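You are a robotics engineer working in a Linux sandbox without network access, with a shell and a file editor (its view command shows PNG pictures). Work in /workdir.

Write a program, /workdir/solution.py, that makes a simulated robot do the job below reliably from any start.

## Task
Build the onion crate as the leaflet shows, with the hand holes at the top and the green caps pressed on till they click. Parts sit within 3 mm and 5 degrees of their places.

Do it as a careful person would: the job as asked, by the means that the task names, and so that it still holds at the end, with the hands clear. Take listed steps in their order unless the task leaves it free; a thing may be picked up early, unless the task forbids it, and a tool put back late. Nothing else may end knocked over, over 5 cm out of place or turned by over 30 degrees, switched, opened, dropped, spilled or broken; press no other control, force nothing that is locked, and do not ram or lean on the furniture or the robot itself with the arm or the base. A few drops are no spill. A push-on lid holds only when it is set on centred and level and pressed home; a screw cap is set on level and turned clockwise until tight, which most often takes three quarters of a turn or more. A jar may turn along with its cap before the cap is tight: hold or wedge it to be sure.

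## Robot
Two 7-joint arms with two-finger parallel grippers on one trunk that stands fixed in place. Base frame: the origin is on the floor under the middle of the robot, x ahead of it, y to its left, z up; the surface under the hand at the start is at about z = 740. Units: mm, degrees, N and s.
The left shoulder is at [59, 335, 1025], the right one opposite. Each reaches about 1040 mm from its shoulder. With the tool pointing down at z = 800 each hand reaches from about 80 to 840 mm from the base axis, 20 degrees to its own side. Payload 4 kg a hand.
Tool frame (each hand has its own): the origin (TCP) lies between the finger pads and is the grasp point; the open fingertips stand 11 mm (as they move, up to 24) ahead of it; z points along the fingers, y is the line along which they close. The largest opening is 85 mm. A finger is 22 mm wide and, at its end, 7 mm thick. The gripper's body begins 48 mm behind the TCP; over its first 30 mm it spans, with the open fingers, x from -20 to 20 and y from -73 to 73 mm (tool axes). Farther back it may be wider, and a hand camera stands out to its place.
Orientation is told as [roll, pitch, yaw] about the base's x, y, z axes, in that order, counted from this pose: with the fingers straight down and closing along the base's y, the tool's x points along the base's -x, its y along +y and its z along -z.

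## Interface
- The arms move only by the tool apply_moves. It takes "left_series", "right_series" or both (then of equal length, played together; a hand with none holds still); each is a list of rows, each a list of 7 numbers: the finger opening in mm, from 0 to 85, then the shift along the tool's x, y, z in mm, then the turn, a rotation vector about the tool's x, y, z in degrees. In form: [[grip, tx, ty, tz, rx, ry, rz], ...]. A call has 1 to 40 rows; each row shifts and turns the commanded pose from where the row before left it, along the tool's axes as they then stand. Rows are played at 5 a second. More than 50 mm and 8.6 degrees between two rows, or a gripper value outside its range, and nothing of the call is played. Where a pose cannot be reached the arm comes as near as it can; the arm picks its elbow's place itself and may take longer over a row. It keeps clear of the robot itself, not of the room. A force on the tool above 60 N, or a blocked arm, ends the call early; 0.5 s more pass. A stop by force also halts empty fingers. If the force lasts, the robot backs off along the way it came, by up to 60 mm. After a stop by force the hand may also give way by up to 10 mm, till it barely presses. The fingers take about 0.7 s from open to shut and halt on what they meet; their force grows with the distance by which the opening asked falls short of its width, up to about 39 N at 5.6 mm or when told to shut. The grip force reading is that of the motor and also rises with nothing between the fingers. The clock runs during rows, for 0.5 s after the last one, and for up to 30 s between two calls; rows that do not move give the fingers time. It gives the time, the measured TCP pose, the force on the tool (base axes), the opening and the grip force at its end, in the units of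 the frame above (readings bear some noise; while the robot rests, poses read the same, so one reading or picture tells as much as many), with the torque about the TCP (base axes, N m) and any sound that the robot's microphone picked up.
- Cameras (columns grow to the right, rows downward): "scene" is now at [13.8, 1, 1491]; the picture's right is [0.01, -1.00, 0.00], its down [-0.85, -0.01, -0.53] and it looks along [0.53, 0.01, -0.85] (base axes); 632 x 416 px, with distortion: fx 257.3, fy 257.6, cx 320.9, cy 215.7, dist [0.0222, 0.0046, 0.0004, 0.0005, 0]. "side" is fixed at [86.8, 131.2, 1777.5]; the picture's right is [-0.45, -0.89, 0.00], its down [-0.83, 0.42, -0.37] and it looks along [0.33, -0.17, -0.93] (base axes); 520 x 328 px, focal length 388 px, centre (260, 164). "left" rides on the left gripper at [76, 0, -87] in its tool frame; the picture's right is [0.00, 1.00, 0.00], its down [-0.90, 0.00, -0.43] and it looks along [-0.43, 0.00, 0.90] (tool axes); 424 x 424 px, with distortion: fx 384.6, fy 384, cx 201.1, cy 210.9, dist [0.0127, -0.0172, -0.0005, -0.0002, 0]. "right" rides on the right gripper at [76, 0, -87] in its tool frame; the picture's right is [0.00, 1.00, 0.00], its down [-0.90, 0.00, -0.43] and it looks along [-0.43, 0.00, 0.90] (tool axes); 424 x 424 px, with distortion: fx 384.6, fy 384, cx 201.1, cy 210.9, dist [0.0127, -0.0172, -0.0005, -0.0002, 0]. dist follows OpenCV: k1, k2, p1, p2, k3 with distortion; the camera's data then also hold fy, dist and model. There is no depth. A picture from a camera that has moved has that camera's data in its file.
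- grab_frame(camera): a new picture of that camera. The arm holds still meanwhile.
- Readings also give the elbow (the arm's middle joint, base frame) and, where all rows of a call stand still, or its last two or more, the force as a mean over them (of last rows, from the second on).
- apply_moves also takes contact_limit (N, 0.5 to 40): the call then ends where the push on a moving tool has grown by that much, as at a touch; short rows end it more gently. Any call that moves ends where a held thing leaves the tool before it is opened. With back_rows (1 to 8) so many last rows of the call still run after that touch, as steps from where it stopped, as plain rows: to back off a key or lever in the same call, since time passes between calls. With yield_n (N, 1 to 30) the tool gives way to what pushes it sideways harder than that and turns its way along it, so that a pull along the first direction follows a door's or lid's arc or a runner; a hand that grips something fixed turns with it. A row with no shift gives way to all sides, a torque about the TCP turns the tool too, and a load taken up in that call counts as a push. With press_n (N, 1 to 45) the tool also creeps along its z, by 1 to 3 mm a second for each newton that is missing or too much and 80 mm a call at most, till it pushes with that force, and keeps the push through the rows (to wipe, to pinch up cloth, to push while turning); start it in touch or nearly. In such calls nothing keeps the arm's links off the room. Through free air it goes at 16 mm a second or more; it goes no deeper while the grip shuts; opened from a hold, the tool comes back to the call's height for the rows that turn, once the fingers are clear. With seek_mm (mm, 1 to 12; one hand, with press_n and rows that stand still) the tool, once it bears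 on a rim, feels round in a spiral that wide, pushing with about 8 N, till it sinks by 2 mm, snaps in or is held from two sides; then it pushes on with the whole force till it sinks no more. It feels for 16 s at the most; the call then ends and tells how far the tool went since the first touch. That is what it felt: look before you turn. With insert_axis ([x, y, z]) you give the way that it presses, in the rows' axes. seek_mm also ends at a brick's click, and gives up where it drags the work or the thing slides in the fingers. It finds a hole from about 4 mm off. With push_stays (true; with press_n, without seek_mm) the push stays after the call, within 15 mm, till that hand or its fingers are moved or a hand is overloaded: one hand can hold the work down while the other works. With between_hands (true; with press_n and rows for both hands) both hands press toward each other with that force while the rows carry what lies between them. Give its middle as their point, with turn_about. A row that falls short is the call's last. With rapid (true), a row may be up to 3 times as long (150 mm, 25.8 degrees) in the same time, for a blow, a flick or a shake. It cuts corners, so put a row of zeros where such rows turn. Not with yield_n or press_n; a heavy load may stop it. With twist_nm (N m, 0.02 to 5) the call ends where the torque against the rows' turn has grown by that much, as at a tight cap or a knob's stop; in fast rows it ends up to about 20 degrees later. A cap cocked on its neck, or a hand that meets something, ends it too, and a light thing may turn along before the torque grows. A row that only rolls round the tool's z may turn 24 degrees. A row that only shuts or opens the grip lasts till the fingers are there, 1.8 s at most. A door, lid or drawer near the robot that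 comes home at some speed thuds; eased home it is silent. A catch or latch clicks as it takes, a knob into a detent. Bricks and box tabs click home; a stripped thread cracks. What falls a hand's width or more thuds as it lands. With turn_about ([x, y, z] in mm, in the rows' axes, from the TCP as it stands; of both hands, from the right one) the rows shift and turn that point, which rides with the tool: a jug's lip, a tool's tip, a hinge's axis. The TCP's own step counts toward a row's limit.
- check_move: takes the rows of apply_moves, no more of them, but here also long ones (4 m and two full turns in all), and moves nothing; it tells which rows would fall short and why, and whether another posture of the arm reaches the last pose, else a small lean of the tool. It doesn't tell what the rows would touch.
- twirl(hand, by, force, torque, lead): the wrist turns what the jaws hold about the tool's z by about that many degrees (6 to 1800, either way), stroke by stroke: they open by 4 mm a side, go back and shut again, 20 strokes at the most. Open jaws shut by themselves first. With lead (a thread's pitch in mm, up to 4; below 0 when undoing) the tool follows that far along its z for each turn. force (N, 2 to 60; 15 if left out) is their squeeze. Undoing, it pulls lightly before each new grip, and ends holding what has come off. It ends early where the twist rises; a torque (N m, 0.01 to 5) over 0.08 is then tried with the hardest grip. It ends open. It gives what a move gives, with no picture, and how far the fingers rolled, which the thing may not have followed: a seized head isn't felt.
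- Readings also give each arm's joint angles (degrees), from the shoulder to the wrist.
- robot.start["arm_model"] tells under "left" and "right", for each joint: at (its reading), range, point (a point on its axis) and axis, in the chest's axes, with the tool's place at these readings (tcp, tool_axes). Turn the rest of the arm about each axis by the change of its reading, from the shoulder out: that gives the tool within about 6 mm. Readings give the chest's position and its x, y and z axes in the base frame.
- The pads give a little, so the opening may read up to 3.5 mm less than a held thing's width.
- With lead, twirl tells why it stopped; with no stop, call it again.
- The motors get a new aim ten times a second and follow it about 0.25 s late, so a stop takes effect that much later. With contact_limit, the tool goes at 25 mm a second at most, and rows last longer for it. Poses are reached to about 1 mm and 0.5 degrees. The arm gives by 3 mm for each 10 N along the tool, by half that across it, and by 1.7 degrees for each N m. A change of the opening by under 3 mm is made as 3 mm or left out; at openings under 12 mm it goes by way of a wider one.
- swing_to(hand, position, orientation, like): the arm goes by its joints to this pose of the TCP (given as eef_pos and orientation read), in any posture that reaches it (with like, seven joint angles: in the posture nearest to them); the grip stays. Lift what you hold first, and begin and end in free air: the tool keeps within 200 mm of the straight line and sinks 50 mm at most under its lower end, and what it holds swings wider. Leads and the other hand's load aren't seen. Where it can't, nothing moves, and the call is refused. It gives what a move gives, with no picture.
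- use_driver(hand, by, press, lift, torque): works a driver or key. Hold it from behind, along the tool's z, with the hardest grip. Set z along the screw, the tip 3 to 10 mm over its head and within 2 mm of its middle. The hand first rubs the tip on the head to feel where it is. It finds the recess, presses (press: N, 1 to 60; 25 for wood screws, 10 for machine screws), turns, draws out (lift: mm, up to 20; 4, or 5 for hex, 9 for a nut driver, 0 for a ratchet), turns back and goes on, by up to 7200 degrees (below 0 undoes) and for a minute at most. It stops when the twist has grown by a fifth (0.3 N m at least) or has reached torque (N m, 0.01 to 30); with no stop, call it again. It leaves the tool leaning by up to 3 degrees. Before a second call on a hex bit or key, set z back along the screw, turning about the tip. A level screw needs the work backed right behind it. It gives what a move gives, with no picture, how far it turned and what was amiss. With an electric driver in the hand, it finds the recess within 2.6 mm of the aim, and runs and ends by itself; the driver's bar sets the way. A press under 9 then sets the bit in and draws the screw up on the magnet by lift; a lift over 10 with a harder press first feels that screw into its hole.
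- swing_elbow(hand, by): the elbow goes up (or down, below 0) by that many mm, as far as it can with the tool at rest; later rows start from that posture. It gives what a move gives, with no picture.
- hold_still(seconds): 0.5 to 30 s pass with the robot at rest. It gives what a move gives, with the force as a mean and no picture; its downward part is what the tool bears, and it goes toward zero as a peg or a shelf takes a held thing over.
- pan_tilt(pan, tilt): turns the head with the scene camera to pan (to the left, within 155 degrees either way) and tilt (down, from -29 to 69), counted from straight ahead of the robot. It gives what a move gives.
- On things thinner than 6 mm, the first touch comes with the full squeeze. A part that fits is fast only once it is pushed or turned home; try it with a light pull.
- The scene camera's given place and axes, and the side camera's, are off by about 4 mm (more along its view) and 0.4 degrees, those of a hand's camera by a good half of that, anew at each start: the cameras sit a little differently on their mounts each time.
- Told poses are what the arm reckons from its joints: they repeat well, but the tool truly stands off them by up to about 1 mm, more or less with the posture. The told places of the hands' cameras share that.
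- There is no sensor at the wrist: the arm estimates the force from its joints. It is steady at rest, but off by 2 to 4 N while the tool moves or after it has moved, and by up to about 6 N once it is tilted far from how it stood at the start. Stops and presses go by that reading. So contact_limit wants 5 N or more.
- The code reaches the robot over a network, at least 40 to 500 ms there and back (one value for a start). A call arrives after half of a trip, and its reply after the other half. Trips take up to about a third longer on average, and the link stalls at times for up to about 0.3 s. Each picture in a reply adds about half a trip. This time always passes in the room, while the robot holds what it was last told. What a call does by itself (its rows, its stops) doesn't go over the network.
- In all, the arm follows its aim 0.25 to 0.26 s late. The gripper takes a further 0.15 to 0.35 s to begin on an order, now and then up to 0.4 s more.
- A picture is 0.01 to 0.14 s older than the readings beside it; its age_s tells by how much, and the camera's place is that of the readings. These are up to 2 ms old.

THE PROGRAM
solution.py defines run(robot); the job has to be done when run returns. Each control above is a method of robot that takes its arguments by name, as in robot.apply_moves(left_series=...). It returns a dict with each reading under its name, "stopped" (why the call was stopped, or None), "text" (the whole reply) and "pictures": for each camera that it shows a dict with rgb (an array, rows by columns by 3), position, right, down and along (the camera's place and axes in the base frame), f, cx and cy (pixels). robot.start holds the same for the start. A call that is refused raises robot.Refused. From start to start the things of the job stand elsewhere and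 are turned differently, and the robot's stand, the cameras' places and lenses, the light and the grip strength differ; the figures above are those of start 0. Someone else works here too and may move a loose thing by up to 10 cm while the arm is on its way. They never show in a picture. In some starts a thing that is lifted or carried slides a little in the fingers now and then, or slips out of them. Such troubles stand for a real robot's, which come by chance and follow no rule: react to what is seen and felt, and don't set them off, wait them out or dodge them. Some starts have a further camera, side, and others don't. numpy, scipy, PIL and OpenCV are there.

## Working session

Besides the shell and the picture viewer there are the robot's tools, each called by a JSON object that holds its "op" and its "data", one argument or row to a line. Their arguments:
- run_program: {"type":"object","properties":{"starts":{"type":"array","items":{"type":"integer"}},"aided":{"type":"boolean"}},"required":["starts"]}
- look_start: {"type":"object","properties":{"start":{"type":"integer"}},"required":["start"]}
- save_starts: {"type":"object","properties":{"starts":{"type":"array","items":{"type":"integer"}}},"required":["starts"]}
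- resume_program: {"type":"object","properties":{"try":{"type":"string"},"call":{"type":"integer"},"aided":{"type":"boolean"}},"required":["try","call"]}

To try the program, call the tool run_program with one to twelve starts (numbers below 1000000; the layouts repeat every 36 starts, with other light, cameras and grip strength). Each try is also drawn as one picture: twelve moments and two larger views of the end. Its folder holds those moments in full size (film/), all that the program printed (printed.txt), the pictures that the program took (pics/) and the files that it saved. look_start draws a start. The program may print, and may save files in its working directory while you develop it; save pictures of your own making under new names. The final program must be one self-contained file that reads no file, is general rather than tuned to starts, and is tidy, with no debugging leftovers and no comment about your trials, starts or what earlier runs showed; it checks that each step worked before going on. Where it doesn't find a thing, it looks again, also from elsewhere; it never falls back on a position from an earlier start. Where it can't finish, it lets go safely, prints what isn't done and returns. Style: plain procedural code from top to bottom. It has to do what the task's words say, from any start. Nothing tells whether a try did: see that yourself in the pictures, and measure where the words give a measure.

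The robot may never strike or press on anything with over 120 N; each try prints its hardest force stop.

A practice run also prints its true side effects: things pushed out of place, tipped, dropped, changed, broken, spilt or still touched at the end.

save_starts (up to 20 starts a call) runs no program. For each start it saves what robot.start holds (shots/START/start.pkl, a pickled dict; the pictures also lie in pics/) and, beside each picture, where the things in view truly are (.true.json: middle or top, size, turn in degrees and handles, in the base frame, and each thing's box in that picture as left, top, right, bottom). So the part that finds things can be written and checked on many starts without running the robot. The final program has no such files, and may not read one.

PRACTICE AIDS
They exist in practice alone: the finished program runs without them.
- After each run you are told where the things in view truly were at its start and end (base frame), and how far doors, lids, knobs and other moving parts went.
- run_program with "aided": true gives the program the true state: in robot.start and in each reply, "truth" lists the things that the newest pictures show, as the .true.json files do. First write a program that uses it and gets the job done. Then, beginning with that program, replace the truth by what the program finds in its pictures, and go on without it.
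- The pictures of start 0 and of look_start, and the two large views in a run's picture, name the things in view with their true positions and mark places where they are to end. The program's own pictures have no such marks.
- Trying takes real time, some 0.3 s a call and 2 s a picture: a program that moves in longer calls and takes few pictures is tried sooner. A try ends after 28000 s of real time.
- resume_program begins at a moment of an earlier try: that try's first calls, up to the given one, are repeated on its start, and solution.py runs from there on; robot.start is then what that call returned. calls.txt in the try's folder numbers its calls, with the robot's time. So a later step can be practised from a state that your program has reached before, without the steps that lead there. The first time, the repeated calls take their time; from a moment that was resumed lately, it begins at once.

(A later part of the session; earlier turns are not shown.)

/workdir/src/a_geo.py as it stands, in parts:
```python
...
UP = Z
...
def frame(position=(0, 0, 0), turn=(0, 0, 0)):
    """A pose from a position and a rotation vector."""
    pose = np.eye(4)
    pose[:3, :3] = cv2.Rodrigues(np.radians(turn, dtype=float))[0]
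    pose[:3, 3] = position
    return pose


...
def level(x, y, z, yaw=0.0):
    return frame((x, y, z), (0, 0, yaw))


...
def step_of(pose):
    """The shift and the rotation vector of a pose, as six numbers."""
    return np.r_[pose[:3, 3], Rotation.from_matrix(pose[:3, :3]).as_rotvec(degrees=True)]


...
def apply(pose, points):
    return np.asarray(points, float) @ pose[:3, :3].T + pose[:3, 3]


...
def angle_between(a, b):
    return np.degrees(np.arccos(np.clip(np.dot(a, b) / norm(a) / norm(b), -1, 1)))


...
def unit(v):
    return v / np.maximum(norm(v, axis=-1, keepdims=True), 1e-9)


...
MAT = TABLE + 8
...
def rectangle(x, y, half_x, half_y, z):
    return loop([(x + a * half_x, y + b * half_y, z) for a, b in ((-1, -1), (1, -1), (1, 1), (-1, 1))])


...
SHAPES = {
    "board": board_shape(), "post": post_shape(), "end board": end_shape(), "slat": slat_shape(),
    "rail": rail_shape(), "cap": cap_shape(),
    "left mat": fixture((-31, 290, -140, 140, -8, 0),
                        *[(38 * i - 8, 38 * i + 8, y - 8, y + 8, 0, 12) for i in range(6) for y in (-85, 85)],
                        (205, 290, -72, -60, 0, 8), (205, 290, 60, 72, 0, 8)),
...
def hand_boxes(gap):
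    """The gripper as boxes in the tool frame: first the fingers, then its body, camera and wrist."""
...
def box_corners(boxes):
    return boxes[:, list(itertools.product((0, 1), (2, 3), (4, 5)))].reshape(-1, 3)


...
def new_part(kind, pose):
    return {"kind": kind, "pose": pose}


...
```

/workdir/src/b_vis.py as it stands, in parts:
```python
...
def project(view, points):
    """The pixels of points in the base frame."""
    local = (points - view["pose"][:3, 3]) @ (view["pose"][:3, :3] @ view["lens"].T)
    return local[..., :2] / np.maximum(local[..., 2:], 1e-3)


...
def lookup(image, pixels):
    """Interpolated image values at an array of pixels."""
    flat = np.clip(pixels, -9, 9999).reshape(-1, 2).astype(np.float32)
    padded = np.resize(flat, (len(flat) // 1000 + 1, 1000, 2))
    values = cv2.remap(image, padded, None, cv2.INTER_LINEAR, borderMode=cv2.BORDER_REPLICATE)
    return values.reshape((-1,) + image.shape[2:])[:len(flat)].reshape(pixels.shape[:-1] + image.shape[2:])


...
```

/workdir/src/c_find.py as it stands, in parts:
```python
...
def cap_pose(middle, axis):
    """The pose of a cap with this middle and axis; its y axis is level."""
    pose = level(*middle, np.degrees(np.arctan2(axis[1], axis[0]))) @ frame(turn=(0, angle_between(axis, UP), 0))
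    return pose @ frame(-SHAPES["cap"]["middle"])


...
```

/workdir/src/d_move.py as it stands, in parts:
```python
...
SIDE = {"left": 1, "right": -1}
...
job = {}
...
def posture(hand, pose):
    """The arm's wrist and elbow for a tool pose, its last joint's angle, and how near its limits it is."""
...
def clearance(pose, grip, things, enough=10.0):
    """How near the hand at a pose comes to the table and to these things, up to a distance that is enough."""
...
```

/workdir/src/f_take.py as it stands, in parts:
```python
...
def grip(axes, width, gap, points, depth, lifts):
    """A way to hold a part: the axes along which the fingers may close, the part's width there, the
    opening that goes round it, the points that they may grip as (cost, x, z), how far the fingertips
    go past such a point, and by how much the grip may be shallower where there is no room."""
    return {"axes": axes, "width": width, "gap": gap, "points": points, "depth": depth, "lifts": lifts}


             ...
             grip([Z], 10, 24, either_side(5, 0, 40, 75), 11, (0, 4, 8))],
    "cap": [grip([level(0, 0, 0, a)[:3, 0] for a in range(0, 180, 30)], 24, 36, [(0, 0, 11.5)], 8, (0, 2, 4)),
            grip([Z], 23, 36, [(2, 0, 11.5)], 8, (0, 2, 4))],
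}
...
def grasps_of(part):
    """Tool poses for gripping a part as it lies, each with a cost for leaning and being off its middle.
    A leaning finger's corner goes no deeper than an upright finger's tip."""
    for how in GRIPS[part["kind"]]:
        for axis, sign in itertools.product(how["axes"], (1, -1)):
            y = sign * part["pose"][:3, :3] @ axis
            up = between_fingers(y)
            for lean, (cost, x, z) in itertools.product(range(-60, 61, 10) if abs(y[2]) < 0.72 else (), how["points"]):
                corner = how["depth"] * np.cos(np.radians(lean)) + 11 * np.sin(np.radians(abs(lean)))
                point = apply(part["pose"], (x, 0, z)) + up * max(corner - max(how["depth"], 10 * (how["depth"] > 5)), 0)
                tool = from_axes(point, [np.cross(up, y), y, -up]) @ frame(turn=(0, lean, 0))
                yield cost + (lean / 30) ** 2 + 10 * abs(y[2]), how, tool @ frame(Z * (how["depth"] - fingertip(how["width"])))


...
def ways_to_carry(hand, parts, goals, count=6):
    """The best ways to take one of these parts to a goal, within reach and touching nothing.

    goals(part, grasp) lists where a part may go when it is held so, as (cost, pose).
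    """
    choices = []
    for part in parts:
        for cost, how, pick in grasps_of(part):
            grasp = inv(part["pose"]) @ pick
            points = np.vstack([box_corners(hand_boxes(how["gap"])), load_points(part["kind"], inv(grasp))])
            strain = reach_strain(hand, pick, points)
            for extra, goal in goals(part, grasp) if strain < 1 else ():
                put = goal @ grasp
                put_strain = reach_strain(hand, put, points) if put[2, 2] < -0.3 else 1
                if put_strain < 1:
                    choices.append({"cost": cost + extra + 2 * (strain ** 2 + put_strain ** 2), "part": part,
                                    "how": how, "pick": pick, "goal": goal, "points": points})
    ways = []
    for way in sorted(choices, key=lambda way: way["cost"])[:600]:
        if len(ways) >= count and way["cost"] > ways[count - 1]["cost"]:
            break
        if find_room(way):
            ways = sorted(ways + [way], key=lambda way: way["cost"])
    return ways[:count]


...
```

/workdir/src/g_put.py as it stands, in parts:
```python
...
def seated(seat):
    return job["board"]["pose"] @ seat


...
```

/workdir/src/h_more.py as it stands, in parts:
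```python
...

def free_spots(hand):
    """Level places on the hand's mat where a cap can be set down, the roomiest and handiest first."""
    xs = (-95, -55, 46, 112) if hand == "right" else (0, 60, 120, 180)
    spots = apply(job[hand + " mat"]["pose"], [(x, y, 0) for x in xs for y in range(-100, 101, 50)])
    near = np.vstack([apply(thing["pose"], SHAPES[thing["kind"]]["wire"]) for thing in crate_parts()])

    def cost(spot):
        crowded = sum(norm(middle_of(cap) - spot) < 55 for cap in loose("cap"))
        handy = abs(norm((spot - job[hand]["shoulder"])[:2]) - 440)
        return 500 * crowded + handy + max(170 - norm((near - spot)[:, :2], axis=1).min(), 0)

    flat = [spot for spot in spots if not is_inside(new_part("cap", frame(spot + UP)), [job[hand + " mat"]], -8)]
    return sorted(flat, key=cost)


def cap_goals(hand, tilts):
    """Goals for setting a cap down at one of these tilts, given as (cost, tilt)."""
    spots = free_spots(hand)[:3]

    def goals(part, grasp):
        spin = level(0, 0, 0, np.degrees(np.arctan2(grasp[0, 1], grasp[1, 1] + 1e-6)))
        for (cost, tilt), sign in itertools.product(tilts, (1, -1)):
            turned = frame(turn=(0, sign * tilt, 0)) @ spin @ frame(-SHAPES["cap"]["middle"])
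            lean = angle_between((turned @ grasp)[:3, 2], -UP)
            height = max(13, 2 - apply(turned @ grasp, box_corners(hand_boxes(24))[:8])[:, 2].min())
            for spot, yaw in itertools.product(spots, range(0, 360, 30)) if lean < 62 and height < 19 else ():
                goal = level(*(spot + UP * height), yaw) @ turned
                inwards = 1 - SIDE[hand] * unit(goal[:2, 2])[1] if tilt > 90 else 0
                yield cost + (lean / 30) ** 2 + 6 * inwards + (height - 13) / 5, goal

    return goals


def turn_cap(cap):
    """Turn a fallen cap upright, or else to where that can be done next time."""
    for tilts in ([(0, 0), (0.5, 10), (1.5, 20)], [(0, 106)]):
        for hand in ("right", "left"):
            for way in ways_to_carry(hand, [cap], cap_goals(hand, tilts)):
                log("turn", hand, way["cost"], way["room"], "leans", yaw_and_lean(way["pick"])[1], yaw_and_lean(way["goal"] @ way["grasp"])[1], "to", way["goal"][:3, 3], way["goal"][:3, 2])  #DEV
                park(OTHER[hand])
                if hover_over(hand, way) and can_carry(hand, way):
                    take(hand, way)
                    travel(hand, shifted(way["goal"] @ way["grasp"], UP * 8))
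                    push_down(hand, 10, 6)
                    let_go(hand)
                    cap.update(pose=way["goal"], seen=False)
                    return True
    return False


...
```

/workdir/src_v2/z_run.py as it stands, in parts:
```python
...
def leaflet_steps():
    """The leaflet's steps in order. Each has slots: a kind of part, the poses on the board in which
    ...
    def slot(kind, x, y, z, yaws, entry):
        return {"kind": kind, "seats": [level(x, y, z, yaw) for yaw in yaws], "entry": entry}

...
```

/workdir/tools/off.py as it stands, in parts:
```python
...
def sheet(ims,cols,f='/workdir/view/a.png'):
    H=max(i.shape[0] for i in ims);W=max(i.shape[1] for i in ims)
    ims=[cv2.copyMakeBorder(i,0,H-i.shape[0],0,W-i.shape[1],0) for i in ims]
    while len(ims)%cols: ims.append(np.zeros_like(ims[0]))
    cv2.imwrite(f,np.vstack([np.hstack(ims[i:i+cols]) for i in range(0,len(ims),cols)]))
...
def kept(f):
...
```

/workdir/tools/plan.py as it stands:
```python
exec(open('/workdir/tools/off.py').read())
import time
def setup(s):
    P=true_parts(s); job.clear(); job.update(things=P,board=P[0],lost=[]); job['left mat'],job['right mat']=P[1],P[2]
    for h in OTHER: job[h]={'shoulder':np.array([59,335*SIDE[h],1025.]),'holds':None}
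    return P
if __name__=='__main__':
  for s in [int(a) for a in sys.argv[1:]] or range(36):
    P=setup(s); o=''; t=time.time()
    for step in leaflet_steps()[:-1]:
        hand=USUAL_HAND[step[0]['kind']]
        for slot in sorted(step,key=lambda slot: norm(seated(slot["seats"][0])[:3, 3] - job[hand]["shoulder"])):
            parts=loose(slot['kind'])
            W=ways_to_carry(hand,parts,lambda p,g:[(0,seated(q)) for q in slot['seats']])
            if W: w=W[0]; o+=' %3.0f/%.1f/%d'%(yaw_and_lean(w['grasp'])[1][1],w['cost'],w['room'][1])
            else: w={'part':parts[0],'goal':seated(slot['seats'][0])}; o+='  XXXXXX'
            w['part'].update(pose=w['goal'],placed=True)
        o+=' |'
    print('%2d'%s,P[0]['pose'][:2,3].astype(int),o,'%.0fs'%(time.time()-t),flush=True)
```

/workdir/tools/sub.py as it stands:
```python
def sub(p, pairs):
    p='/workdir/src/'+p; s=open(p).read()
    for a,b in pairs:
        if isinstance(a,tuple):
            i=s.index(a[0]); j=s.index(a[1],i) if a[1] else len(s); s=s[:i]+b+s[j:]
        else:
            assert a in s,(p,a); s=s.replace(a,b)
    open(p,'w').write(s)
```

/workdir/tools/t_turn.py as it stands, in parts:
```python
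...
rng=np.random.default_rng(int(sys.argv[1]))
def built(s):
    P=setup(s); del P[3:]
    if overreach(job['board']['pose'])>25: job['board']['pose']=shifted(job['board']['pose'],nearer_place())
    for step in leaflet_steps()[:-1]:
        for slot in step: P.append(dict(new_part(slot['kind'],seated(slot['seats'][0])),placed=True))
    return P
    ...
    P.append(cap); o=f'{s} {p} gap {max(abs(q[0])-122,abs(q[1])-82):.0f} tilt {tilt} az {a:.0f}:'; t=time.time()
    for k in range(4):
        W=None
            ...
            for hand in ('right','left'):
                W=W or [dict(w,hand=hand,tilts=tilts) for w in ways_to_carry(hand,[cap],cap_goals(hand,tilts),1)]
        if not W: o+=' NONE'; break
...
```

```bash
cd /workdir; timeout 500 python3 tools/plan.py 0 3 7 10 19
```

```text
 0 [535  30]    0/0.0/0   0/0.0/0  10/0.1/0  20/0.9/0 |   0/0.0/0 -10/0.2/0 |   0/0.2/0  10/0.2/0 | -10/0.3/4 -10/0.3/4 | -10/0.3/0   0/0.7/12 |   0/0.1/0   0/0.1/0 | 9s
 3 [545  76]    0/0.0/0 -10/0.1/0  10/0.3/0  30/1.3/0 |   0/0.0/0 -20/0.5/0 |   0/0.2/0  10/0.2/0 |  10/0.2/0  10/0.3/0 | -10/0.5/0   0/0.7/12 |   0/0.1/0   0/0.1/0 | 10s
 7 [532 -19]    0/0.0/0   0/0.0/0   0/0.0/0  20/0.4/0 |   0/0.0/0   0/0.1/0 |  10/0.2/0   0/0.2/0 |   0/0.3/0 -10/0.3/4 | -10/0.3/0   0/0.7/12 |   0/0.1/0   0/0.1/0 | 9s
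10 [677 -16]    0/0.0/0  20/0.7/0 -20/3.4/6  40/1.8/0 |  10/0.1/0 -20/0.9/0 |  10/0.2/0  40/4.5/8 |  10/0.2/0  30/3.1/12 | -10/0.2/0 -30/2.9/12 | -10/0.3/0  40/2.6/0 | 16s
19 [469 -18]    0/0.0/0   0/0.0/0   0/0.0/0  10/0.1/0 |   0/0.0/0   0/0.0/0 |   0/0.5/0 -10/0.9/0 | -10/0.4/4 -10/0.6/4 | -20/0.7/0   0/0.8/12 |   0/0.1/0   0/0.1/0 | 11s
```

```bash
cd /workdir; cat > /tmp/e1.py <<'EOF'
exec(open('tools/sub.py').read())
sub('f_take.py',[
('''            grip([Z], 23, 36, [(2, 0, 11.5)], 8, (0, 2, 4))],''','''            grip([Z, unit(Y + Z), unit(Y - Z)], 25, 38, [(2, 0, 11.5)], 8, (0, 2, 4))],'''),
('''            for lean, (cost, x, z) in itertools.product(range(-60, 61, 10) if abs(y[2]) < 0.72 else (), how["points"]):''',
 '''            leans = range(-60, 61, 5 if part["kind"] == "cap" and part["pose"][2, 2] < 0.9 else 10)
            for lean, (cost, x, z) in itertools.product(leans if abs(y[2]) < 0.6 else (), how["points"]):'''),
])
sub('h_more.py',[(('def cap_goals','def turn_cap'),'''def cap_goals(hand, tilts):
    """Goals for setting a cap down at one of these tilts. A lying one is to point to the hand's own side."""
    spots = free_spots(hand)[:3]

    def goals(part, grasp):
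        spin = level(0, 0, 0, np.degrees(np.arctan2(grasp[0, 1], grasp[1, 1] + 1e-6)))
        turns = [(tilt, frame(turn=(0, sign * tilt, 0)) @ spin @ frame(-SHAPES["cap"]["middle"]))
                 for tilt in tilts for sign in (1, -1)]
        for tilt, turned in turns if tilts[0] or abs(grasp[2, 1]) < 0.2 else ():
            lean = angle_between((turned @ grasp)[:3, 2], -UP)
            height = max(13, 2.5 - apply(turned @ grasp, box_corners(hand_boxes(36)))[:, 2].min())
            for spot, yaw in itertools.product(spots, range(0, 360, 30)) if lean < 62 and height < 19 else ():
                goal = level(*(spot + UP * height), yaw) @ turned
                misfit = 6 - 6 * SIDE[hand] * unit(goal[:2, 2])[1] if tilts[0] else (tilt / 15) ** 2
                yield misfit + (lean / 30) ** 2 + (height - 13) / 5, goal

    return goals


'''),
('''for tilts in ([(0, 0), (0.5, 10), (1.5, 20)], [(0, 106)]):''','for tilts in ((0, 12, 24), (106,)):')])
EOF
python3 /tmp/e1.py; sed -i 's/for tilts in (\[(0, 0), (0.5, 10), (1.5, 20)\], \[(0, 106)\]):/for tilts in ((0,12,24),(106,)):/' tools/t_turn.py; timeout 560 python3 tools/t_turn.py 0 25
```

```text
30 [ 387.91 -417.22  751.8 ] gap 446 tilt 135 az 6: r 25>3 c1.3 t106 h13; NONE 18s
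20 [ 606.34 -447.81  759.8 ] gap 331 tilt 180 az 309: r 40>34 c3.5 t106 h14; r 45>39 c7.3 t23 h15; 3s
2 [ 449.07 -427.34  759.8 ] gap 295 tilt 106 az 45: r 45>36 c7.1 t23 h14; 1s
0 [678.88 334.67 751.8 ] gap 183 tilt 106 az 234: r 45>36 c8.8 t24 h14; 1s
24 [ 555.38 -138.86  759.8 ] gap 90 tilt 180 az 260: r 35>39 c3.8 t106 h14; r 45>43 c7.9 t24 h15; 2s
4 [423.12   7.22 751.8 ] gap 18 tilt 106 az 214: r 27>27 c6.7 t106 h16; r 59>37 c7.3 t11 h15; 10s
11 [313.61 216.12 751.8 ] gap 119 tilt 112 az 86: l 45>54 c7.5 t11 h16; 1s
28 [ 630.59 -403.15  751.8 ] gap 319 tilt 135 az 54: NONE 4s
12 [460.14 187.06 751.8 ] gap 36 tilt 135 az 19: NONE 12s
8 [ 656.85 -157.91  751.8 ] gap 161 tilt 135 az 226: r 4>33 c5.4 t106 h15; r 25>31 c2.3 t106 h13; r 59>36 c7.2 t11 h15; 11s
3 [ 594.31 -118.28  759.8 ] gap 74 tilt 106 az 256: r 44>49 c6.8 t11 h16; 2s
26 [ 652.82 -358.05  759.8 ] gap 271 tilt 84 az 334: r 9>50 c6.8 t23 h15; 0s
26 [ 667.17 -438.23  751.8 ] gap 352 tilt 84 az 353: r 4>54 c7.5 t23 h16; 0s
31 [286.4  156.36 751.8 ] gap 182 tilt 84 az 185: r 39>32 c4.0 t11 h13; 2s
32 [ 417.72 -105.76  751.8 ] gap 12 tilt 180 az 202: NONE 10s
34 [ 383.55 -256.66  751.8 ] gap 158 tilt 106 az 81: r 45>49 c6.7 t11 h16; 1s
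31 [ 329.82 -219.34  751.8 ] gap 107 tilt 180 az 199: r 29>44 c4.0 t106 h15; r 54>44 c7.6 t11 h16; 2s
21 [517.57 228.63 751.8 ] gap 43 tilt 106 az 52: NONE 15s
29 [ 643.98 -415.55  751.8 ] gap 343 tilt 112 az 296: r 29>57 c11.9 t24 h15; 0s
28 [ 611.92 -442.04  751.8 ] gap 357 tilt 112 az 131: r 35>53 c8.1 t23 h15; 1s
3 [ 657.52 -348.55  751.8 ] gap 306 tilt 84 az 21: r 14>45 c8.8 t23 h15; 1s
31 [ 590.28 -202.91  751.8 ] gap 87 tilt 112 az 97: r 4>0 c0.3 t106 h13; r 16>12 c5.8 t106 h15; r 14>11 c6.3 t106 h15; r 15>14 c5.5 t106 h16; 33s
32 [ 508.56 -444.87  751.8 ] gap 351 tilt 84 az 278: r 40>32 c4.0 t11 h13; 1s
26 [ 664.97 -392.19  759.8 ] gap 306 tilt 112 az 180: r 43>56 c13.9 t23 h16; 4s
19 [ 350.89 -139.55  751.8 ] gap 27 tilt 135 az 23: r 14>44 c4.4 t106 h15; r 54>41 c7.3 t11 h15; 4s
```

```bash
cd /workdir; cat > /tmp/d1.py <<'EOF'
__name__='x'
import sys; sys.argv=['a','0','0']
exec(open('/workdir/tools/t_turn.py').read())
for s in (30,31,8):
    P=built(s); sp=free_spots('right')[:3]; print(s,'mat',step_of(P[2]['pose']),'board',step_of(P[0]['pose']),[apply(inv(P[2]['pose']),q) for q in sp])
    for tilt in (106,113):
      for az in (-120,-90,-60,0,180):
        cap=new_part('cap',cap_pose(sp[0]+UP*11.8,(level(0,0,0,az)@frame(turn=(0,tilt,0)))[:3,2])); P.append(cap)
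        W=ways_to_carry('right',[cap],cap_goals('right',(0,12,24)),1)
        o=''
        if W: w=W[0]; o='%d>%d c%.1f t%d room %s rolls %d %d'%(angle_between(w['pick'][:3,2],-UP),angle_between((w['goal']@w['grasp'])[:3,2],-UP),w['cost'],angle_between(w['goal'][:3,2],UP),w['room'],posture('right',w['pick'])['roll'],posture('right',w['goal']@w['grasp'])['roll'])
        else:
            for cost,how,pick in grasps_of(cap):
                g=inv(cap['pose'])@pick
                if abs(g[2,1])<0.1 and abs(pick[2,1])<0.1 and 38<angle_between(pick[:3,2],-UP)<58 and angle_between(g[:3,2],-UP)<80:
                    o+=' [%d cam%d st%.1f cl%.1f g%d]'%(angle_between(pick[:3,2],-UP),pick[2,0]>0,posture('right',pick)['strain'],clearance(pick,36,P[:-1]),len(list(cap_goals('right',(0,12,24))(cap,g))))
        print(tilt,az,o); P.pop()
EOF
timeout 560 python3 /tmp/d1.py
```

```text
30 mat [ 344.5  -211.5   748.      0.      0.     -4.49] board [430. 112. 758.   0.   0. 170.] [array([112.,  50.,   0.]), array([112.,  -0.,   0.]), array([112., -50.,   0.])]
106 -120  [39 cam1 st1.3 cl0.0 g36] [44 cam1 st1.1 cl0.0 g36] [49 cam1 st1.0 cl0.0 g72] [54 cam1 st0.9 cl0.0 g72] [54 cam0 st0.0 cl-7.5 g144] [49 cam0 st0.0 cl0.0 g144] [44 cam0 st0.0 cl0.0 g144] [39 cam0 st0.4 cl0.0 g72]
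106 -90  [40 cam1 st0.4 cl0.0 g36] [45 cam1 st0.6 cl0.0 g36] [50 cam1 st0.8 cl0.0 g72] [55 cam1 st1.0 cl0.0 g72] [55 cam0 st0.0 cl-7.5 g144] [50 cam0 st0.0 cl0.0 g144] [45 cam0 st0.0 cl0.0 g144] [40 cam0 st0.1 cl0.0 g72]
106 -60 39>41 c7.2 t23 room (1.3, 4) rolls 137 -36
106 0 34>58 c7.7 t11 room (1.8, 0) rolls -20 149
106 180 34>58 c7.6 t11 room (1.8, 0) rolls 14 149
113 -120  [39 cam1 st1.3 cl0.0 g36] [44 cam1 st1.1 cl0.0 g36] [49 cam1 st1.0 cl0.0 g36] [54 cam1 st0.9 cl0.0 g72] [54 cam0 st0.0 cl-7.5 g144] [49 cam0 st0.0 cl0.0 g72] [44 cam0 st0.0 cl0.0 g72] [39 cam0 st0.4 cl0.0 g72]
113 -90  [39 cam1 st0.4 cl0.0 g36] [45 cam1 st0.6 cl0.0 g36] [50 cam1 st0.8 cl0.0 g36] [54 cam1 st1.0 cl0.0 g72] [54 cam0 st0.0 cl-7.5 g144] [50 cam0 st0.0 cl0.0 g72] [45 cam0 st0.0 cl0.0 g72] [39 cam0 st0.1 cl0.0 g72]
113 -60 39>49 c8.5 t23 room (1.3, 4) rolls -42 147
113 0 34>54 c8.8 t23 room (1.8, 0) rolls -20 148
113 180 34>54 c8.7 t23 room (1.8, 0) rolls 14 148
31 mat [ 498.  -383.   748.     0.     0.     0.6] board [517. -49. 758.   0.   0.  17.] [array([ -55., -100.,    0.]), array([-55., -50.,   0.]), array([46., 50.,  0.])]
106 -120 49>44 c6.7 t11 room (1.8, 0) rolls -30 144
106 -90 50>43 c6.7 t11 room (1.8, 0) rolls -34 144
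106 -60 35>46 c7.7 t23 room (1.3, 4) rolls -29 145
106 0 34>46 c7.9 t23 room (1.3, 2) rolls 1 146
106 180  [39 cam1 st1.5 cl2.5 g36] [45 cam1 st1.9 cl2.5 g36] [50 cam1 st2.2 cl2.4 g72] [54 cam1 st2.3 cl2.3 g72] [54 cam0 st2.3 cl-7.5 g144] [50 cam0 st2.2 cl2.4 g144] [45 cam0 st1.9 cl2.5 g144] [39 cam0 st1.5 cl2.5 g72]
113 -120 49>39 c7.8 t23 room (1.8, 0) rolls -30 140
113 -90 54>46 c7.8 t11 room (1.8, 0) rolls 147 -20
113 -60 35>54 c10.1 t24 room (1.3, 4) rolls -29 -146
113 0 34>54 c10.1 t24 room (1.8, 0) rolls 1 -146
113 180  [39 cam1 st1.5 cl2.5 g36] [45 cam1 st1.9 cl2.5 g36] [50 cam1 st2.2 cl2.4 g36] [54 cam1 st2.3 cl2.3 g72] [54 cam0 st2.3 cl-7.5 g144] [50 cam0 st2.2 cl2.4 g72] [45 cam0 st1.9 cl2.5 g72] [39 cam0 st1.5 cl2.5 g72]
8 mat [ 445.   -224.    748.      0.      0.      1.79] board [ 518.   54.  758.   -0.   -0. -163.] [array([ 46., -50.,   0.]), array([  46., -100.,    0.]), array([46.,  0.,  0.])]
106 -120  [39 cam1 st1.1 cl0.0 g36] [44 cam1 st1.4 cl0.0 g36] [49 cam1 st1.7 cl0.0 g72] [54 cam1 st1.8 cl0.0 g72] [54 cam0 st0.0 cl-7.5 g144] [49 cam0 st0.0 cl0.0 g144] [44 cam0 st0.2 cl0.0 g144] [39 cam0 st0.5 cl0.0 g72]
106 -90  [40 cam1 st0.1 cl0.0 g36] [45 cam1 st0.3 cl0.0 g36] [50 cam1 st0.4 cl0.0 g72] [55 cam1 st0.6 cl0.0 g72] [55 cam0 st0.0 cl-7.5 g144] [50 cam0 st0.0 cl0.0 g144] [45 cam0 st0.0 cl0.0 g144] [40 cam0 st0.0 cl0.0 g72]
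106 -60  [39 cam1 st0.2 cl0.0 g36] [45 cam1 st0.3 cl0.0 g36] [50 cam1 st0.4 cl0.0 g72] [54 cam1 st0.4 cl0.0 g72] [54 cam0 st0.0 cl-7.5 g144] [50 cam0 st0.0 cl0.0 g144] [45 cam0 st0.0 cl0.0 g144] [39 cam0 st0.0 cl0.0 g72]
106 0 29>51 c7.4 t23 room (1.8, 0) rolls -14 138
106 180 29>51 c7.8 t23 room (1.8, 0) rolls 27 138
113 -120  [39 cam1 st1.1 cl0.0 g36] [44 cam1 st1.4 cl0.0 g36] [49 cam1 st1.7 cl0.0 g36] [54 cam1 st1.8 cl0.0 g72] [54 cam0 st0.0 cl-7.5 g144] [49 cam0 st0.0 cl0.0 g72] [44 cam0 st0.2 cl0.0 g72] [39 cam0 st0.5 cl0.0 g72]
113 -90  [39 cam1 st0.1 cl0.0 g36] [45 cam1 st0.3 cl0.0 g36] [50 cam1 st0.4 cl0.0 g36] [54 cam1 st0.6 cl0.0 g72] [54 cam0 st0.0 cl-7.5 g144] [50 cam0 st0.0 cl0.0 g72] [45 cam0 st0.0 cl0.0 g72] [39 cam0 st0.0 cl0.0 g72]
113 -60  [39 cam1 st0.2 cl0.0 g36] [45 cam1 st0.3 cl0.0 g36] [50 cam1 st0.4 cl0.0 g36] [54 cam1 st0.4 cl0.0 g72] [54 cam0 st0.0 cl-7.5 g144] [50 cam0 st0.0 cl0.0 g72] [45 cam0 st0.0 cl0.0 g72] [39 cam0 st0.0 cl0.0 g72]
113 0 29>59 c8.5 t23 room (1.8, 0) rolls -14 141
113 180 29>59 c8.9 t23 room (1.8, 0) rolls 27 141
```

```bash
cd /workdir; cat > /tmp/e2.py <<'EOF'
exec(open('tools/sub.py').read())
sub('f_take.py',[('if put[2, 2] < -0.3 else 1','if put[2, 2] < -0.08 else 1')])
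s=open('tools/t_turn.py').read()
i=s.index("    for k in range(4):")
s=s[:i]+'''    slot=leaflet_steps()[-1][rng.integers(4)]
    for sl in leaflet_steps()[-1]:
        if norm(sl['seats'][0]-slot['seats'][0])>1: P.append(dict(new_part('cap',seated(sl['seats'][0])),placed=True))
    for k in range(4):
        W=None
        for hand in ('right','left'):
            W=W or [dict(w,hand=hand,fin=1) for w in ways_to_carry(hand,[cap],lambda p,g:[(0,seated(q)) for q in slot['seats']] if abs(g[2,1])<0.2 else [],1)]
        for hand in ('right','left'):
            W=W or [dict(w,hand=hand,fin=0) for w in ways_to_carry(hand,[cap],cap_goals(hand,(106,)),1)]
        if not W: o+=' NONE'; break
        w=W[0]; o+=' %s %d>%d c%.1f t%d r%d/%d;'%(w['hand'][0],angle_between(w['pick'][:3,2],-UP),angle_between((w['goal']@w['grasp'])[:3,2],-UP),w['cost'],angle_between(w['goal'][:3,2],UP),posture(w['hand'],w['pick'])['roll'],posture(w['hand'],w['goal']@w['grasp'])['roll'])
        if w['fin']: break
        m=apply(w['goal'],(0,0,11.5))+rng.normal(0,5,3); m[2]=MAT+11.8
        az=np.degrees(np.arctan2(w['goal'][1,2],w['goal'][0,2]))+rng.normal(0,10)
        cap['pose']=cap_pose(m,(level(0,0,0,az)@frame(turn=(0,rng.uniform(104,113),0)))[:3,2])
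    print(o,'%.0fs'%(time.time()-t),flush=True)
'''
open('tools/t_turn2.py','w').write(s)
EOF
python3 /tmp/e2.py;  timeout 560 python3 tools/t_turn2.py 0 25
```

```text
30 [ 387.91 -417.22  751.8 ] gap 446 tilt 135 az 6: r 25>3 c1.3 t106 r-4/-139; r 19>26 c1.7 t106 r23/24; r 0>4 c0.3 t106 r58/36; r 0>1 c0.2 t106 r45/56; 9s
29 [433.47 347.77 759.8 ] gap 197 tilt 180 az 247: r 35>39 c4.6 t106 r-76/20; r 15>13 c5.8 t106 r22/34; r 15>12 c5.7 t106 r44/38; r 12>12 c5.2 t106 r50/35; 24s
13 [ 594.84 -258.5   759.8 ] gap 209 tilt 180 az 316: r 29>44 c4.2 t106 r-125/21; r 0>0 c0.1 t106 r72/49; r 0>3 c0.2 t106 r67/55; r 0>1 c0.2 t106 r76/47; 13s
2 [659.58 -81.96 751.8 ] gap 33 tilt 135 az 273: NONE 10s
17 [564.46 295.65 759.8 ] gap 35 tilt 112 az 41: l 19>14 c1.0 t106 r41/72; l 0>6 c0.2 t106 r-64/-65; r 39>45 c6.1 t106 r-132/25; r 0>0 c3.2 t106 r71/113; 22s
26 [ 525.75 -427.31  751.8 ] gap 338 tilt 180 az 6: r 39>34 c3.5 t106 r134/19; r 0>5 c0.4 t106 r46/55; NONE 17s
27 [376.67 260.49 759.8 ] gap 102 tilt 106 az 81: r 4>4 c0.3 t106 r12/-115; r 4>1 c3.3 t106 r-107/-48; r 0>6 c0.2 t106 r-52/-118; r 0>0 c3.2 t106 r-94/-50; 16s
4 [ 611.92 -442.04  751.8 ] gap 332 tilt 84 az 28: r 9>11 c0.6 t106 r33/-81; r 0>0 c3.2 t106 r-110/-48; r 13>11 c5.4 t106 r10/-39; r 4>0 c3.3 t106 r-97/-51; 22s
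2 [663.37 290.57 759.8 ] gap 179 tilt 180 az 310: r 49>24 c3.9 t106 r-92/32; r 4>4 c0.3 t106 r55/52; r 4>4 c0.3 t106 r47/66; r 25>21 c1.8 t106 r120/115; 15s
28 [520.9  319.94 759.8 ] gap 165 tilt 84 az 180: r 54>28 c3.9 t0 r-110/-122; 1s
19 [ 350.89 -139.55  751.8 ] gap 27 tilt 135 az 23: r 14>44 c4.4 t106 r56/17; r 14>8 c1.7 t106 r-77/-74; r 14>15 c5.8 t106 r21/21; r 14>10 c1.7 t106 r103/109; 20s
26 [317.1   13.01 751.8 ] gap 183 tilt 106 az 291: r 0>0 c0.3 t106 r34/53; r 15>11 c5.6 t106 r31/45; r 0>6 c0.4 t106 r63/43; r 0>6 c0.3 t106 r48/46; 15s
29 [595.66 189.36 751.8 ] gap 20 tilt 135 az 116: l 45>15 c3.2 t106 r31/71; r 34>34 c7.0 t106 r-139/9; r 14>14 c1.7 t106 r6/30; r 13>12 c5.3 t106 r24/35; 19s
28 [ 436.55 -391.01  759.8 ] gap 297 tilt 112 az 154: r 4>10 c0.4 t106 r-36/52; r 14>11 c5.4 t106 r54/37; r 0>4 c0.1 t106 r68/47; r 0>6 c0.2 t106 r-119/-125; 15s
22 [330.94 130.9  751.8 ] gap 135 tilt 112 az 101: r 0>6 c0.2 t106 r26/-131; r 14>15 c6.0 t106 r10/21; r 0>1 c0.3 t106 r-100/-128; r 4>3 c0.3 t106 r42/67; 19s
6 [ 503.1  -440.28  751.8 ] gap 437 tilt 84 az 258: r 9>11 c0.6 t106 r52/84; r 25>21 c2.4 t106 r105/101; r 0>3 c0.4 t106 r51/54; r 0>1 c0.2 t106 r66/48; 18s
8 [287.16  13.98 751.8 ] gap 110 tilt 84 az 69: r 0>21 c4.0 t106 r-12/-30; r 0>4 c0.1 t106 r118/63; r 4>2 c3.3 t106 r-91/-49; r 11>12 c4.9 t106 r2/-43; 17s
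35 [552.27 219.55 751.8 ] gap 27 tilt 135 az 249: l 19>49 c5.2 t106 r66/2; r 39>38 c4.5 t106 r135/21; r 0>1 c0.2 t106 r39/56; r 0>5 c0.2 t106 r56/37; 16s
19 [673.33 219.64 751.8 ] gap 129 tilt 112 az 280: l 0>5 c0.2 t106 r120/-42; r 9>14 c1.1 t106 r-5/-133; r 14>10 c1.7 t106 r117/108; NONE 23s
31 [558.12 106.57 759.8 ] gap 55 tilt 106 az 70: NONE 15s
34 [ 470.38 -243.38  759.8 ] gap 133 tilt 180 az 56: r 39>34 c3.6 t106 r139/26; r 16>13 c5.7 t106 r-24/-34; r 0>6 c0.2 t106 r70/43; r 0>3 c0.2 t106 r50/60; 14s
25 [310.05  -9.16 751.8 ] gap 100 tilt 84 az 24: r 0>21 c1.0 t106 r126/114; r 9>10 c1.5 t106 r-125/-105; r 4>1 c3.3 t106 r-59/-49; r 29>29 c2.4 t106 r-43/-56; 23s
20 [451.21 224.41 759.8 ] gap 100 tilt 180 az 29: l 35>39 c3.6 t106 r-136/-18; r 19>19 c2.4 t106 r-153/30; r 4>7 c0.4 t106 r38/56; r 16>14 c6.2 t106 r-27/-38; 24s
31 [ 337.2  -439.01  751.8 ] gap 238 tilt 135 az 274: r 19>8 c1.0 t106 r131/56; NONE 10s
32 [ 612.25 -242.36  751.8 ] gap 156 tilt 135 az 55: r 14>14 c0.8 t106 r26/-131; r 4>0 c3.4 t106 r78/119; r 0>0 c0.3 t106 r-52/-105; r 0>2 c3.4 t106 r69/116; 14s
```

```bash
cd /workdir; cat > /tmp/e2.py <<'EOF'
exec(open('tools/sub.py').read())
sub('f_take.py',[('24, 36, [(0, 0, 11.5)], 8, (0, 2, 4)),','24, 36, [(0, 0, 11.5), (0.5, 0, 16)], 8, (0, 2, 4)),')])
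EOF
python3 /tmp/e2.py; sed -i "s/if abs(g\[2,1\])<0.2 else \[\]/if abs(g[2,1])<0.2 and (g[2,3]>14 or g[2,2]<-0.9) else []/" tools/t_turn2.py;  timeout 560 python3 tools/t_turn2.py 0 25
```

```text
30 [ 387.91 -417.22  751.8 ] gap 446 tilt 135 az 6: r 25>3 c1.3 t106 r-4/-139; r 19>26 c1.7 t106 r23/24; r 29>80 c1.8 t0 r130/-8; 7s
29 [ 449.07 -427.34  751.8 ] gap 331 tilt 112 az 45: NONE 12s
24 [672.33  98.43 751.8 ] gap 60 tilt 106 az 234: l 9>9 c1.5 t106 r73/-56; l 25>81 c1.5 t0 r-124/-5; 14s
24 [474.33 261.59 759.8 ] gap 65 tilt 84 az 129: l 4>19 c4.4 t106 r112/24; l 24>82 c1.5 t0 r-120/-4; 18s
11 [370.86  48.55 751.8 ] gap 62 tilt 180 az 30: r 29>44 c3.9 t106 r-139/23; r 29>31 c2.6 t106 r31/23; r 39>64 c2.9 t0 r-28/125; 11s
29 [399.48  87.6  751.8 ] gap 53 tilt 84 az 72: r 7>16 c4.5 t106 r84/8; NONE 26s
33 [661.84 -50.08 751.8 ] gap 59 tilt 84 az 223: r 15>32 c6.5 t106 r-110/-8; NONE 23s
15 [564.46 295.65 759.8 ] gap 194 tilt 84 az 262: r 29>54 c2.1 t0 r46/46; 1s
34 [ 667.17 -438.23  751.8 ] gap 359 tilt 180 az 311: r 39>34 c3.5 t106 r-134/26; r 29>81 c1.9 t0 r127/-19; 3s
35 [ 472.  -264.1  759.8] gap 299 tilt 180 az 332: r 39>34 c3.6 t106 r139/21; r 19>84 c2.7 t0 r90/-25; 3s
29 [ 525.75 -427.31  751.8 ] gap 340 tilt 135 az 259: r 14>13 c3.8 t106 r99/5; r 4>10 c1.5 t106 r0/32; NONE 22s
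0 [ 383.55 -256.66  759.8 ] gap 165 tilt 106 az 81: r 24>81 c1.7 t0 r12/143; 0s
4 [395.33  18.9  751.8 ] gap 47 tilt 84 az 199: r 4>79 c1.3 t0 r124/146; 1s
29 [530.6  317.26 759.8 ] gap 154 tilt 112 az 133: l 0>6 c0.2 t106 r-25/-61; r 35>41 c8.8 t106 r-127/9; l 36>35 c8.0 t106 r-95/-30; r 39>44 c8.2 t106 r-120/5; 32s
19 [ 403.54 -234.13  759.8 ] gap 98 tilt 180 az 311: r 45>29 c4.5 t106 r-23/-151; r 25>80 c1.5 t0 r130/16; 5s
31 [632.04 199.87 759.8 ] gap 122 tilt 106 az 345: r 39>39 c5.0 t106 r83/16; r 19>85 c1.2 t0 r113/5; 2s
3 [ 565.85 -316.36  759.8 ] gap 271 tilt 135 az 142: r 14>14 c4.0 t106 r-90/-1; r 29>27 c4.0 t106 r-152/114; r 29>80 c1.8 t0 r119/-3; 14s
32 [671.31  21.9  751.8 ] gap 85 tilt 180 az 68: r 39>34 c3.5 t106 r102/27; r 4>1 c3.4 t106 r67/117; r 29>34 c2.8 t106 r34/27; r 4>1 c3.4 t106 r75/118; 20s
7 [ 549.49 -195.59  759.8 ] gap 55 tilt 84 az 166: r 25>14 c4.3 t106 r-61/42; NONE 28s
26 [475.54 340.96 759.8 ] gap 187 tilt 180 az 66: r 39>34 c3.5 t106 r76/19; r 0>3 c0.3 t106 r68/58; l 32>32 c7.8 t106 r-132/-28; l 29>81 c1.9 t0 r-127/41; 14s
34 [314.73 116.74 751.8 ] gap 161 tilt 106 az 288: r 25>81 c3.1 t0 r88/0; 0s
24 [ 598.66 -269.74  759.8 ] gap 220 tilt 106 az 130: r 24>81 c1.5 t0 r-120/30; 1s
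15 [ 496.56 -359.91  759.8 ] gap 218 tilt 180 az 0: NONE 12s
15 [671.88 329.19 751.8 ] gap 227 tilt 180 az 181: l 35>39 c4.9 t106 r131/-29; l 25>81 c1.7 t0 r-112/13; 12s
27 [587.06   6.55 751.8 ] gap 16 tilt 180 az 141: NONE 11s
```

```bash
cd /workdir; ls runs/014_start3 | tail -22; cat > /tmp/d2.py <<'EOF'
exec(open('/workdir/tools/off.py').read())
vs=kept(sorted(glob.glob('runs/014_start3/k*_cap.pkl'))[0])
mat=[p for p in vs[0]['parts'] if p['kind']=='right mat'][0]
ims=[]
for v in vs[:4]:
    g=np.moveaxis(np.mgrid[-30:30:0.125,-120:120:0.125,17:18][...,0],0,-1)
    im=lookup(v['image'],project(v,apply(mat['pose'],g.reshape(-1,3)).reshape(g.shape)))
    im=np.uint8(np.clip(im[:,:,::-1]*2,0,1)**0.8*255).copy()
    for y in (96,32,-32,-96): cv2.rectangle(im,(int((y-7.2+120)*8),int((30-7.2)*8)),(int((y+7.2+120)*8),int(37.2*8)),(0,0,255),1)
    ims.append(cv2.resize(im,None,fx=0.6,fy=0.6,interpolation=cv2.INTER_AREA))
sheet(ims,1)
EOF
python3 /tmp/d2.py
```

```text
k100_cap.pkl
k101_take_cap.pkl
k102_cap.pkl
k103_take_cap.pkl
k104_cap.pkl
k105_take_cap.pkl
k106_cap.pkl
k107_take_cap.pkl
k108_cap.pkl
k109_take_cap.pkl
k110_cap.pkl
k111_take_cap.pkl
k112_board.pkl
k113_cap.pkl
k114_board.pkl
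k115_board.pkl
k116_board.pkl
k117_board.pkl
log.txt
pics
printed.txt
solution.py
```

View /workdir/view/a.png

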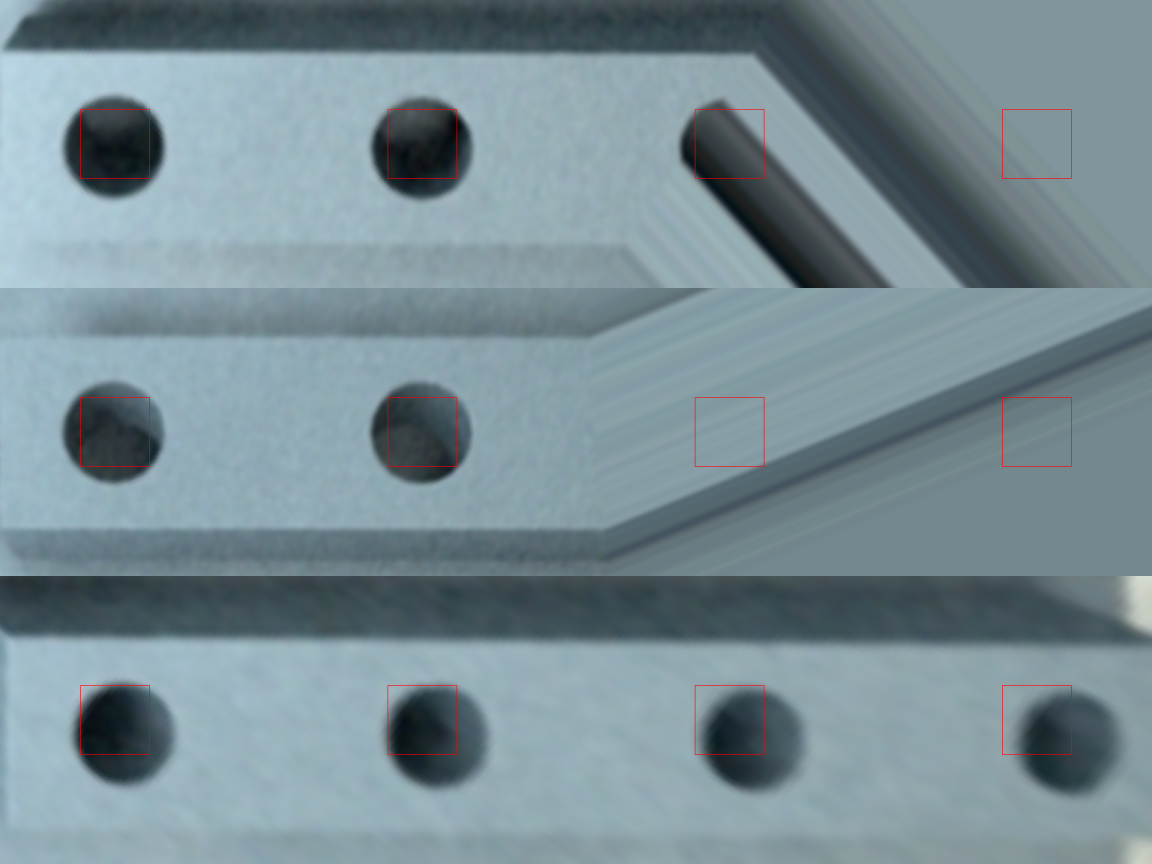

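```bash
cd /workdir; cat > /tmp/e2.py <<'EOF'
exec(open('tools/sub.py').read())
sub('f_take.py',[('24, 36, [(0, 0, 11.5), (0.5, 0, 16)], 8, (0, 2, 4)),','24, 36, [(0, 0, 11.5)], 8, (0, 2, 4, 6)),'),
 ('[(2, 0, 11.5)], 8, (0, 2, 4))','[(2, 0, 11.5)], 8, (0, 2, 4, 6))'),('if put[2, 2] < -0.08 else 1','if put[2, 2] < -0.3 else 1')])
sub('h_more.py',[(('def free_spots','def turn_cap'),'''def cap_goals(tilts):
    """Goals for setting a cap down on the empty post rack, between its holes, at one of these tilts.
    A lying cap is to point to the right, from where the hand can lean best."""
    spots = apply(job["right mat"]["pose"], [(0, y, 17) for y in (-64, 0, 64)])

    def goals(part, grasp):
        spin = level(0, 0, 0, np.degrees(np.arctan2(grasp[0, 1], grasp[1, 1] + 1e-6)))
        turns = [(tilt, frame(turn=(0, sign * tilt, 0)) @ spin @ frame(-SHAPES["cap"]["middle"]))
                 for tilt in tilts for sign in (1, -1)]
        for tilt, turned in turns if tilts[0] or abs(grasp[2, 1]) < 0.2 else ():
            lean = angle_between((turned @ grasp)[:3, 2], -UP)
            heights = apply(turned @ grasp, box_corners(hand_boxes(36)))[:, 2]
            height = max(13, 2 - heights[:8].min(), -14 - heights.min())
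            for spot, yaw in itertools.product(spots, range(0, 360, 30)) if lean < 62 and height < 19 else ():
                goal = level(*(spot + UP * height), yaw) @ turned
                misfit = (angle_between(goal[:3, 2] * (1, 1, 0), (0.3, -1, 0)) / 20) ** 2 if tilts[0] else (tilt / 15) ** 2
                yield misfit + (lean / 30) ** 2 + (height - 13) / 5, goal

    return goals


'''),('cap_goals(hand, tilts)','cap_goals(tilts)')])
EOF
python3 /tmp/e2.py; sed -i 's/cap_goals(hand,tilts)/cap_goals(tilts)/' tools/t_turn.py; cat > /tmp/d1.py <<'EOF'
__name__='x'
import sys; sys.argv=['a','0','0']
exec(open('/workdir/tools/t_turn.py').read())
for s in (30,31,8,19,2,26):
    P=built(s); print(s,'mat',step_of(P[2]['pose']),'board',step_of(P[0]['pose']))
    for y in (-64,64):
      o=''
      for az in (-120,-90,-60,-30,0,60,90):
        cap=new_part('cap',cap_pose(apply(P[2]['pose'],(0,y,28.8)),(level(0,0,0,az)@frame(turn=(0,112,0)))[:3,2])); P.append(cap)
        W=ways_to_carry('right',[cap],cap_goals((0,12,24)),1)
        if W: w=W[0]; o+=' |%d: %d>%d c%.1f r%d/%d'%(az,angle_between(w['pick'][:3,2],-UP),angle_between((w['goal']@w['grasp'])[:3,2],-UP),w['cost'],posture('right',w['pick'])['roll'],posture('right',w['goal']@w['grasp'])['roll'])
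        else: o+=' |%d: -'%az
        P.pop()
      print(y,o,flush=True)
EOF
timeout 560 python3 /tmp/d1.py
```

```text
30 mat [ 344.5  -211.5   748.      0.      0.     -4.49] board [430. 112. 758.   0.   0. 170.]
-64  |-120: - |-90: 54>32 c7.7 r-14/137 |-60: 54>33 c7.7 r-24/137 |-30: 54>33 c7.7 r-21/137 |0: 50>37 c7.9 r-14/142 |60: 49>38 c7.8 r1/142 |90: 50>37 c7.9 r2/142
64  |-120: - |-90: 50>37 c7.9 r-1/142 |-60: 49>38 c7.8 r-27/142 |-30: 49>37 c7.8 r-29/142 |0: 50>37 c8.0 r-22/142 |60: 39>48 c8.4 r0/149 |90: 39>48 c8.3 r9/149
31 mat [ 498.  -383.   748.     0.     0.     0.6] board [517. -49. 758.   0.   0.  17.]
-64  |-120: 54>45 c7.1 r-30/138 |-90: 54>45 c7.1 r-37/138 |-60: 39>60 c7.7 r-32/143 |-30: 29>58 c8.4 r-18/143 |0: 29>58 c8.6 r0/143 |60: 49>50 c7.2 r22/140 |90: 45>55 c7.3 r22/142
64  |-120: 54>45 c7.1 r-12/138 |-90: 50>50 c7.3 r142/2 |-60: 49>50 c7.2 r-35/140 |-30: 34>53 c8.0 r-26/141 |0: 29>58 c8.4 r-10/143 |60: 39>60 c7.6 r19/143 |90: 34>52 c7.9 r26/141
8 mat [ 445.   -224.    748.      0.      0.      1.79] board [ 518.   54.  758.   -0.   -0. -163.]
-64  |-120: 54>45 c7.2 r3/140 |-90: 54>45 c7.2 r-27/140 |-60: 54>45 c7.2 r-31/140 |-30: 44>55 c7.7 r-25/145 |0: 34>52 c8.2 r-13/144 |60: 44>55 c7.7 r12/145 |90: 45>55 c7.5 r15/145
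64  |-120: 54>45 c7.7 r25/140 |-90: 45>55 c7.5 r-28/145 |-60: 49>50 c7.3 r-36/143 |-30: 49>50 c7.4 r-32/143 |0: 34>52 c8.2 r-22/144 |60: - |90: -
19 mat [ 360. -310.  748.    0.    0.    0.] board [469. -18. 758.  -0.  -0. -94.]
-64  |-120: 54>45 c7.8 r-6/149 |-90: 54>45 c7.8 r-23/149 |-60: 54>45 c7.8 r-24/149 |-30: 49>37 c8.0 r-17/145 |0: 45>43 c8.2 r-8/148 |60: 49>38 c7.9 r4/145 |90: 50>37 c8.1 r0/145
64  |-120: - |-90: 50>37 c8.1 r-17/145 |-60: 49>38 c7.9 r-27/145 |-30: 49>37 c7.9 r-24/145 |0: 45>43 c8.2 r-16/148 |60: - |90: -
2 mat [ 507.25 -320.    748.      0.      0.      3.87] board [545. -10. 758.   0.   0. -90.]
-64  |-120: 54>45 c7.1 r-24/137 |-90: 54>45 c7.1 r-37/137 |-60: 44>55 c7.4 r-35/142 |-30: 29>58 c8.3 r-23/143 |0: 29>58 c8.7 r-4/143 |60: 44>55 c7.4 r22/142 |90: 45>55 c7.3 r23/142
64  |-120: 54>45 c7.1 r-2/137 |-90: 50>50 c7.3 r143/-29 |-60: 49>50 c7.2 r-38/140 |-30: 39>60 c7.9 r-30/144 |0: 29>58 c8.5 r-14/143 |60: - |90: -
26 mat [ 510. -260.  748.    0.    0.    0.] board [582.  34. 758.   0.   0. -89.]
-64  |-120: 54>45 c7.1 r-15/137 |-90: 54>45 c7.1 r-35/137 |-60: 49>50 c7.1 r-36/139 |-30: 34>53 c8.1 r-26/140 |0: 29>58 c8.5 r-9/141 |60: 39>60 c7.5 r20/142 |90: 45>55 c7.2 r23/140
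64  |-120: 54>45 c7.1 r5/137 |-90: 45>55 c7.2 r-41/140 |-60: 49>50 c7.1 r-40/139 |-30: 39>60 c7.7 r-34/142 |0: 29>58 c8.6 r-18/141 |60: - |90: -
```

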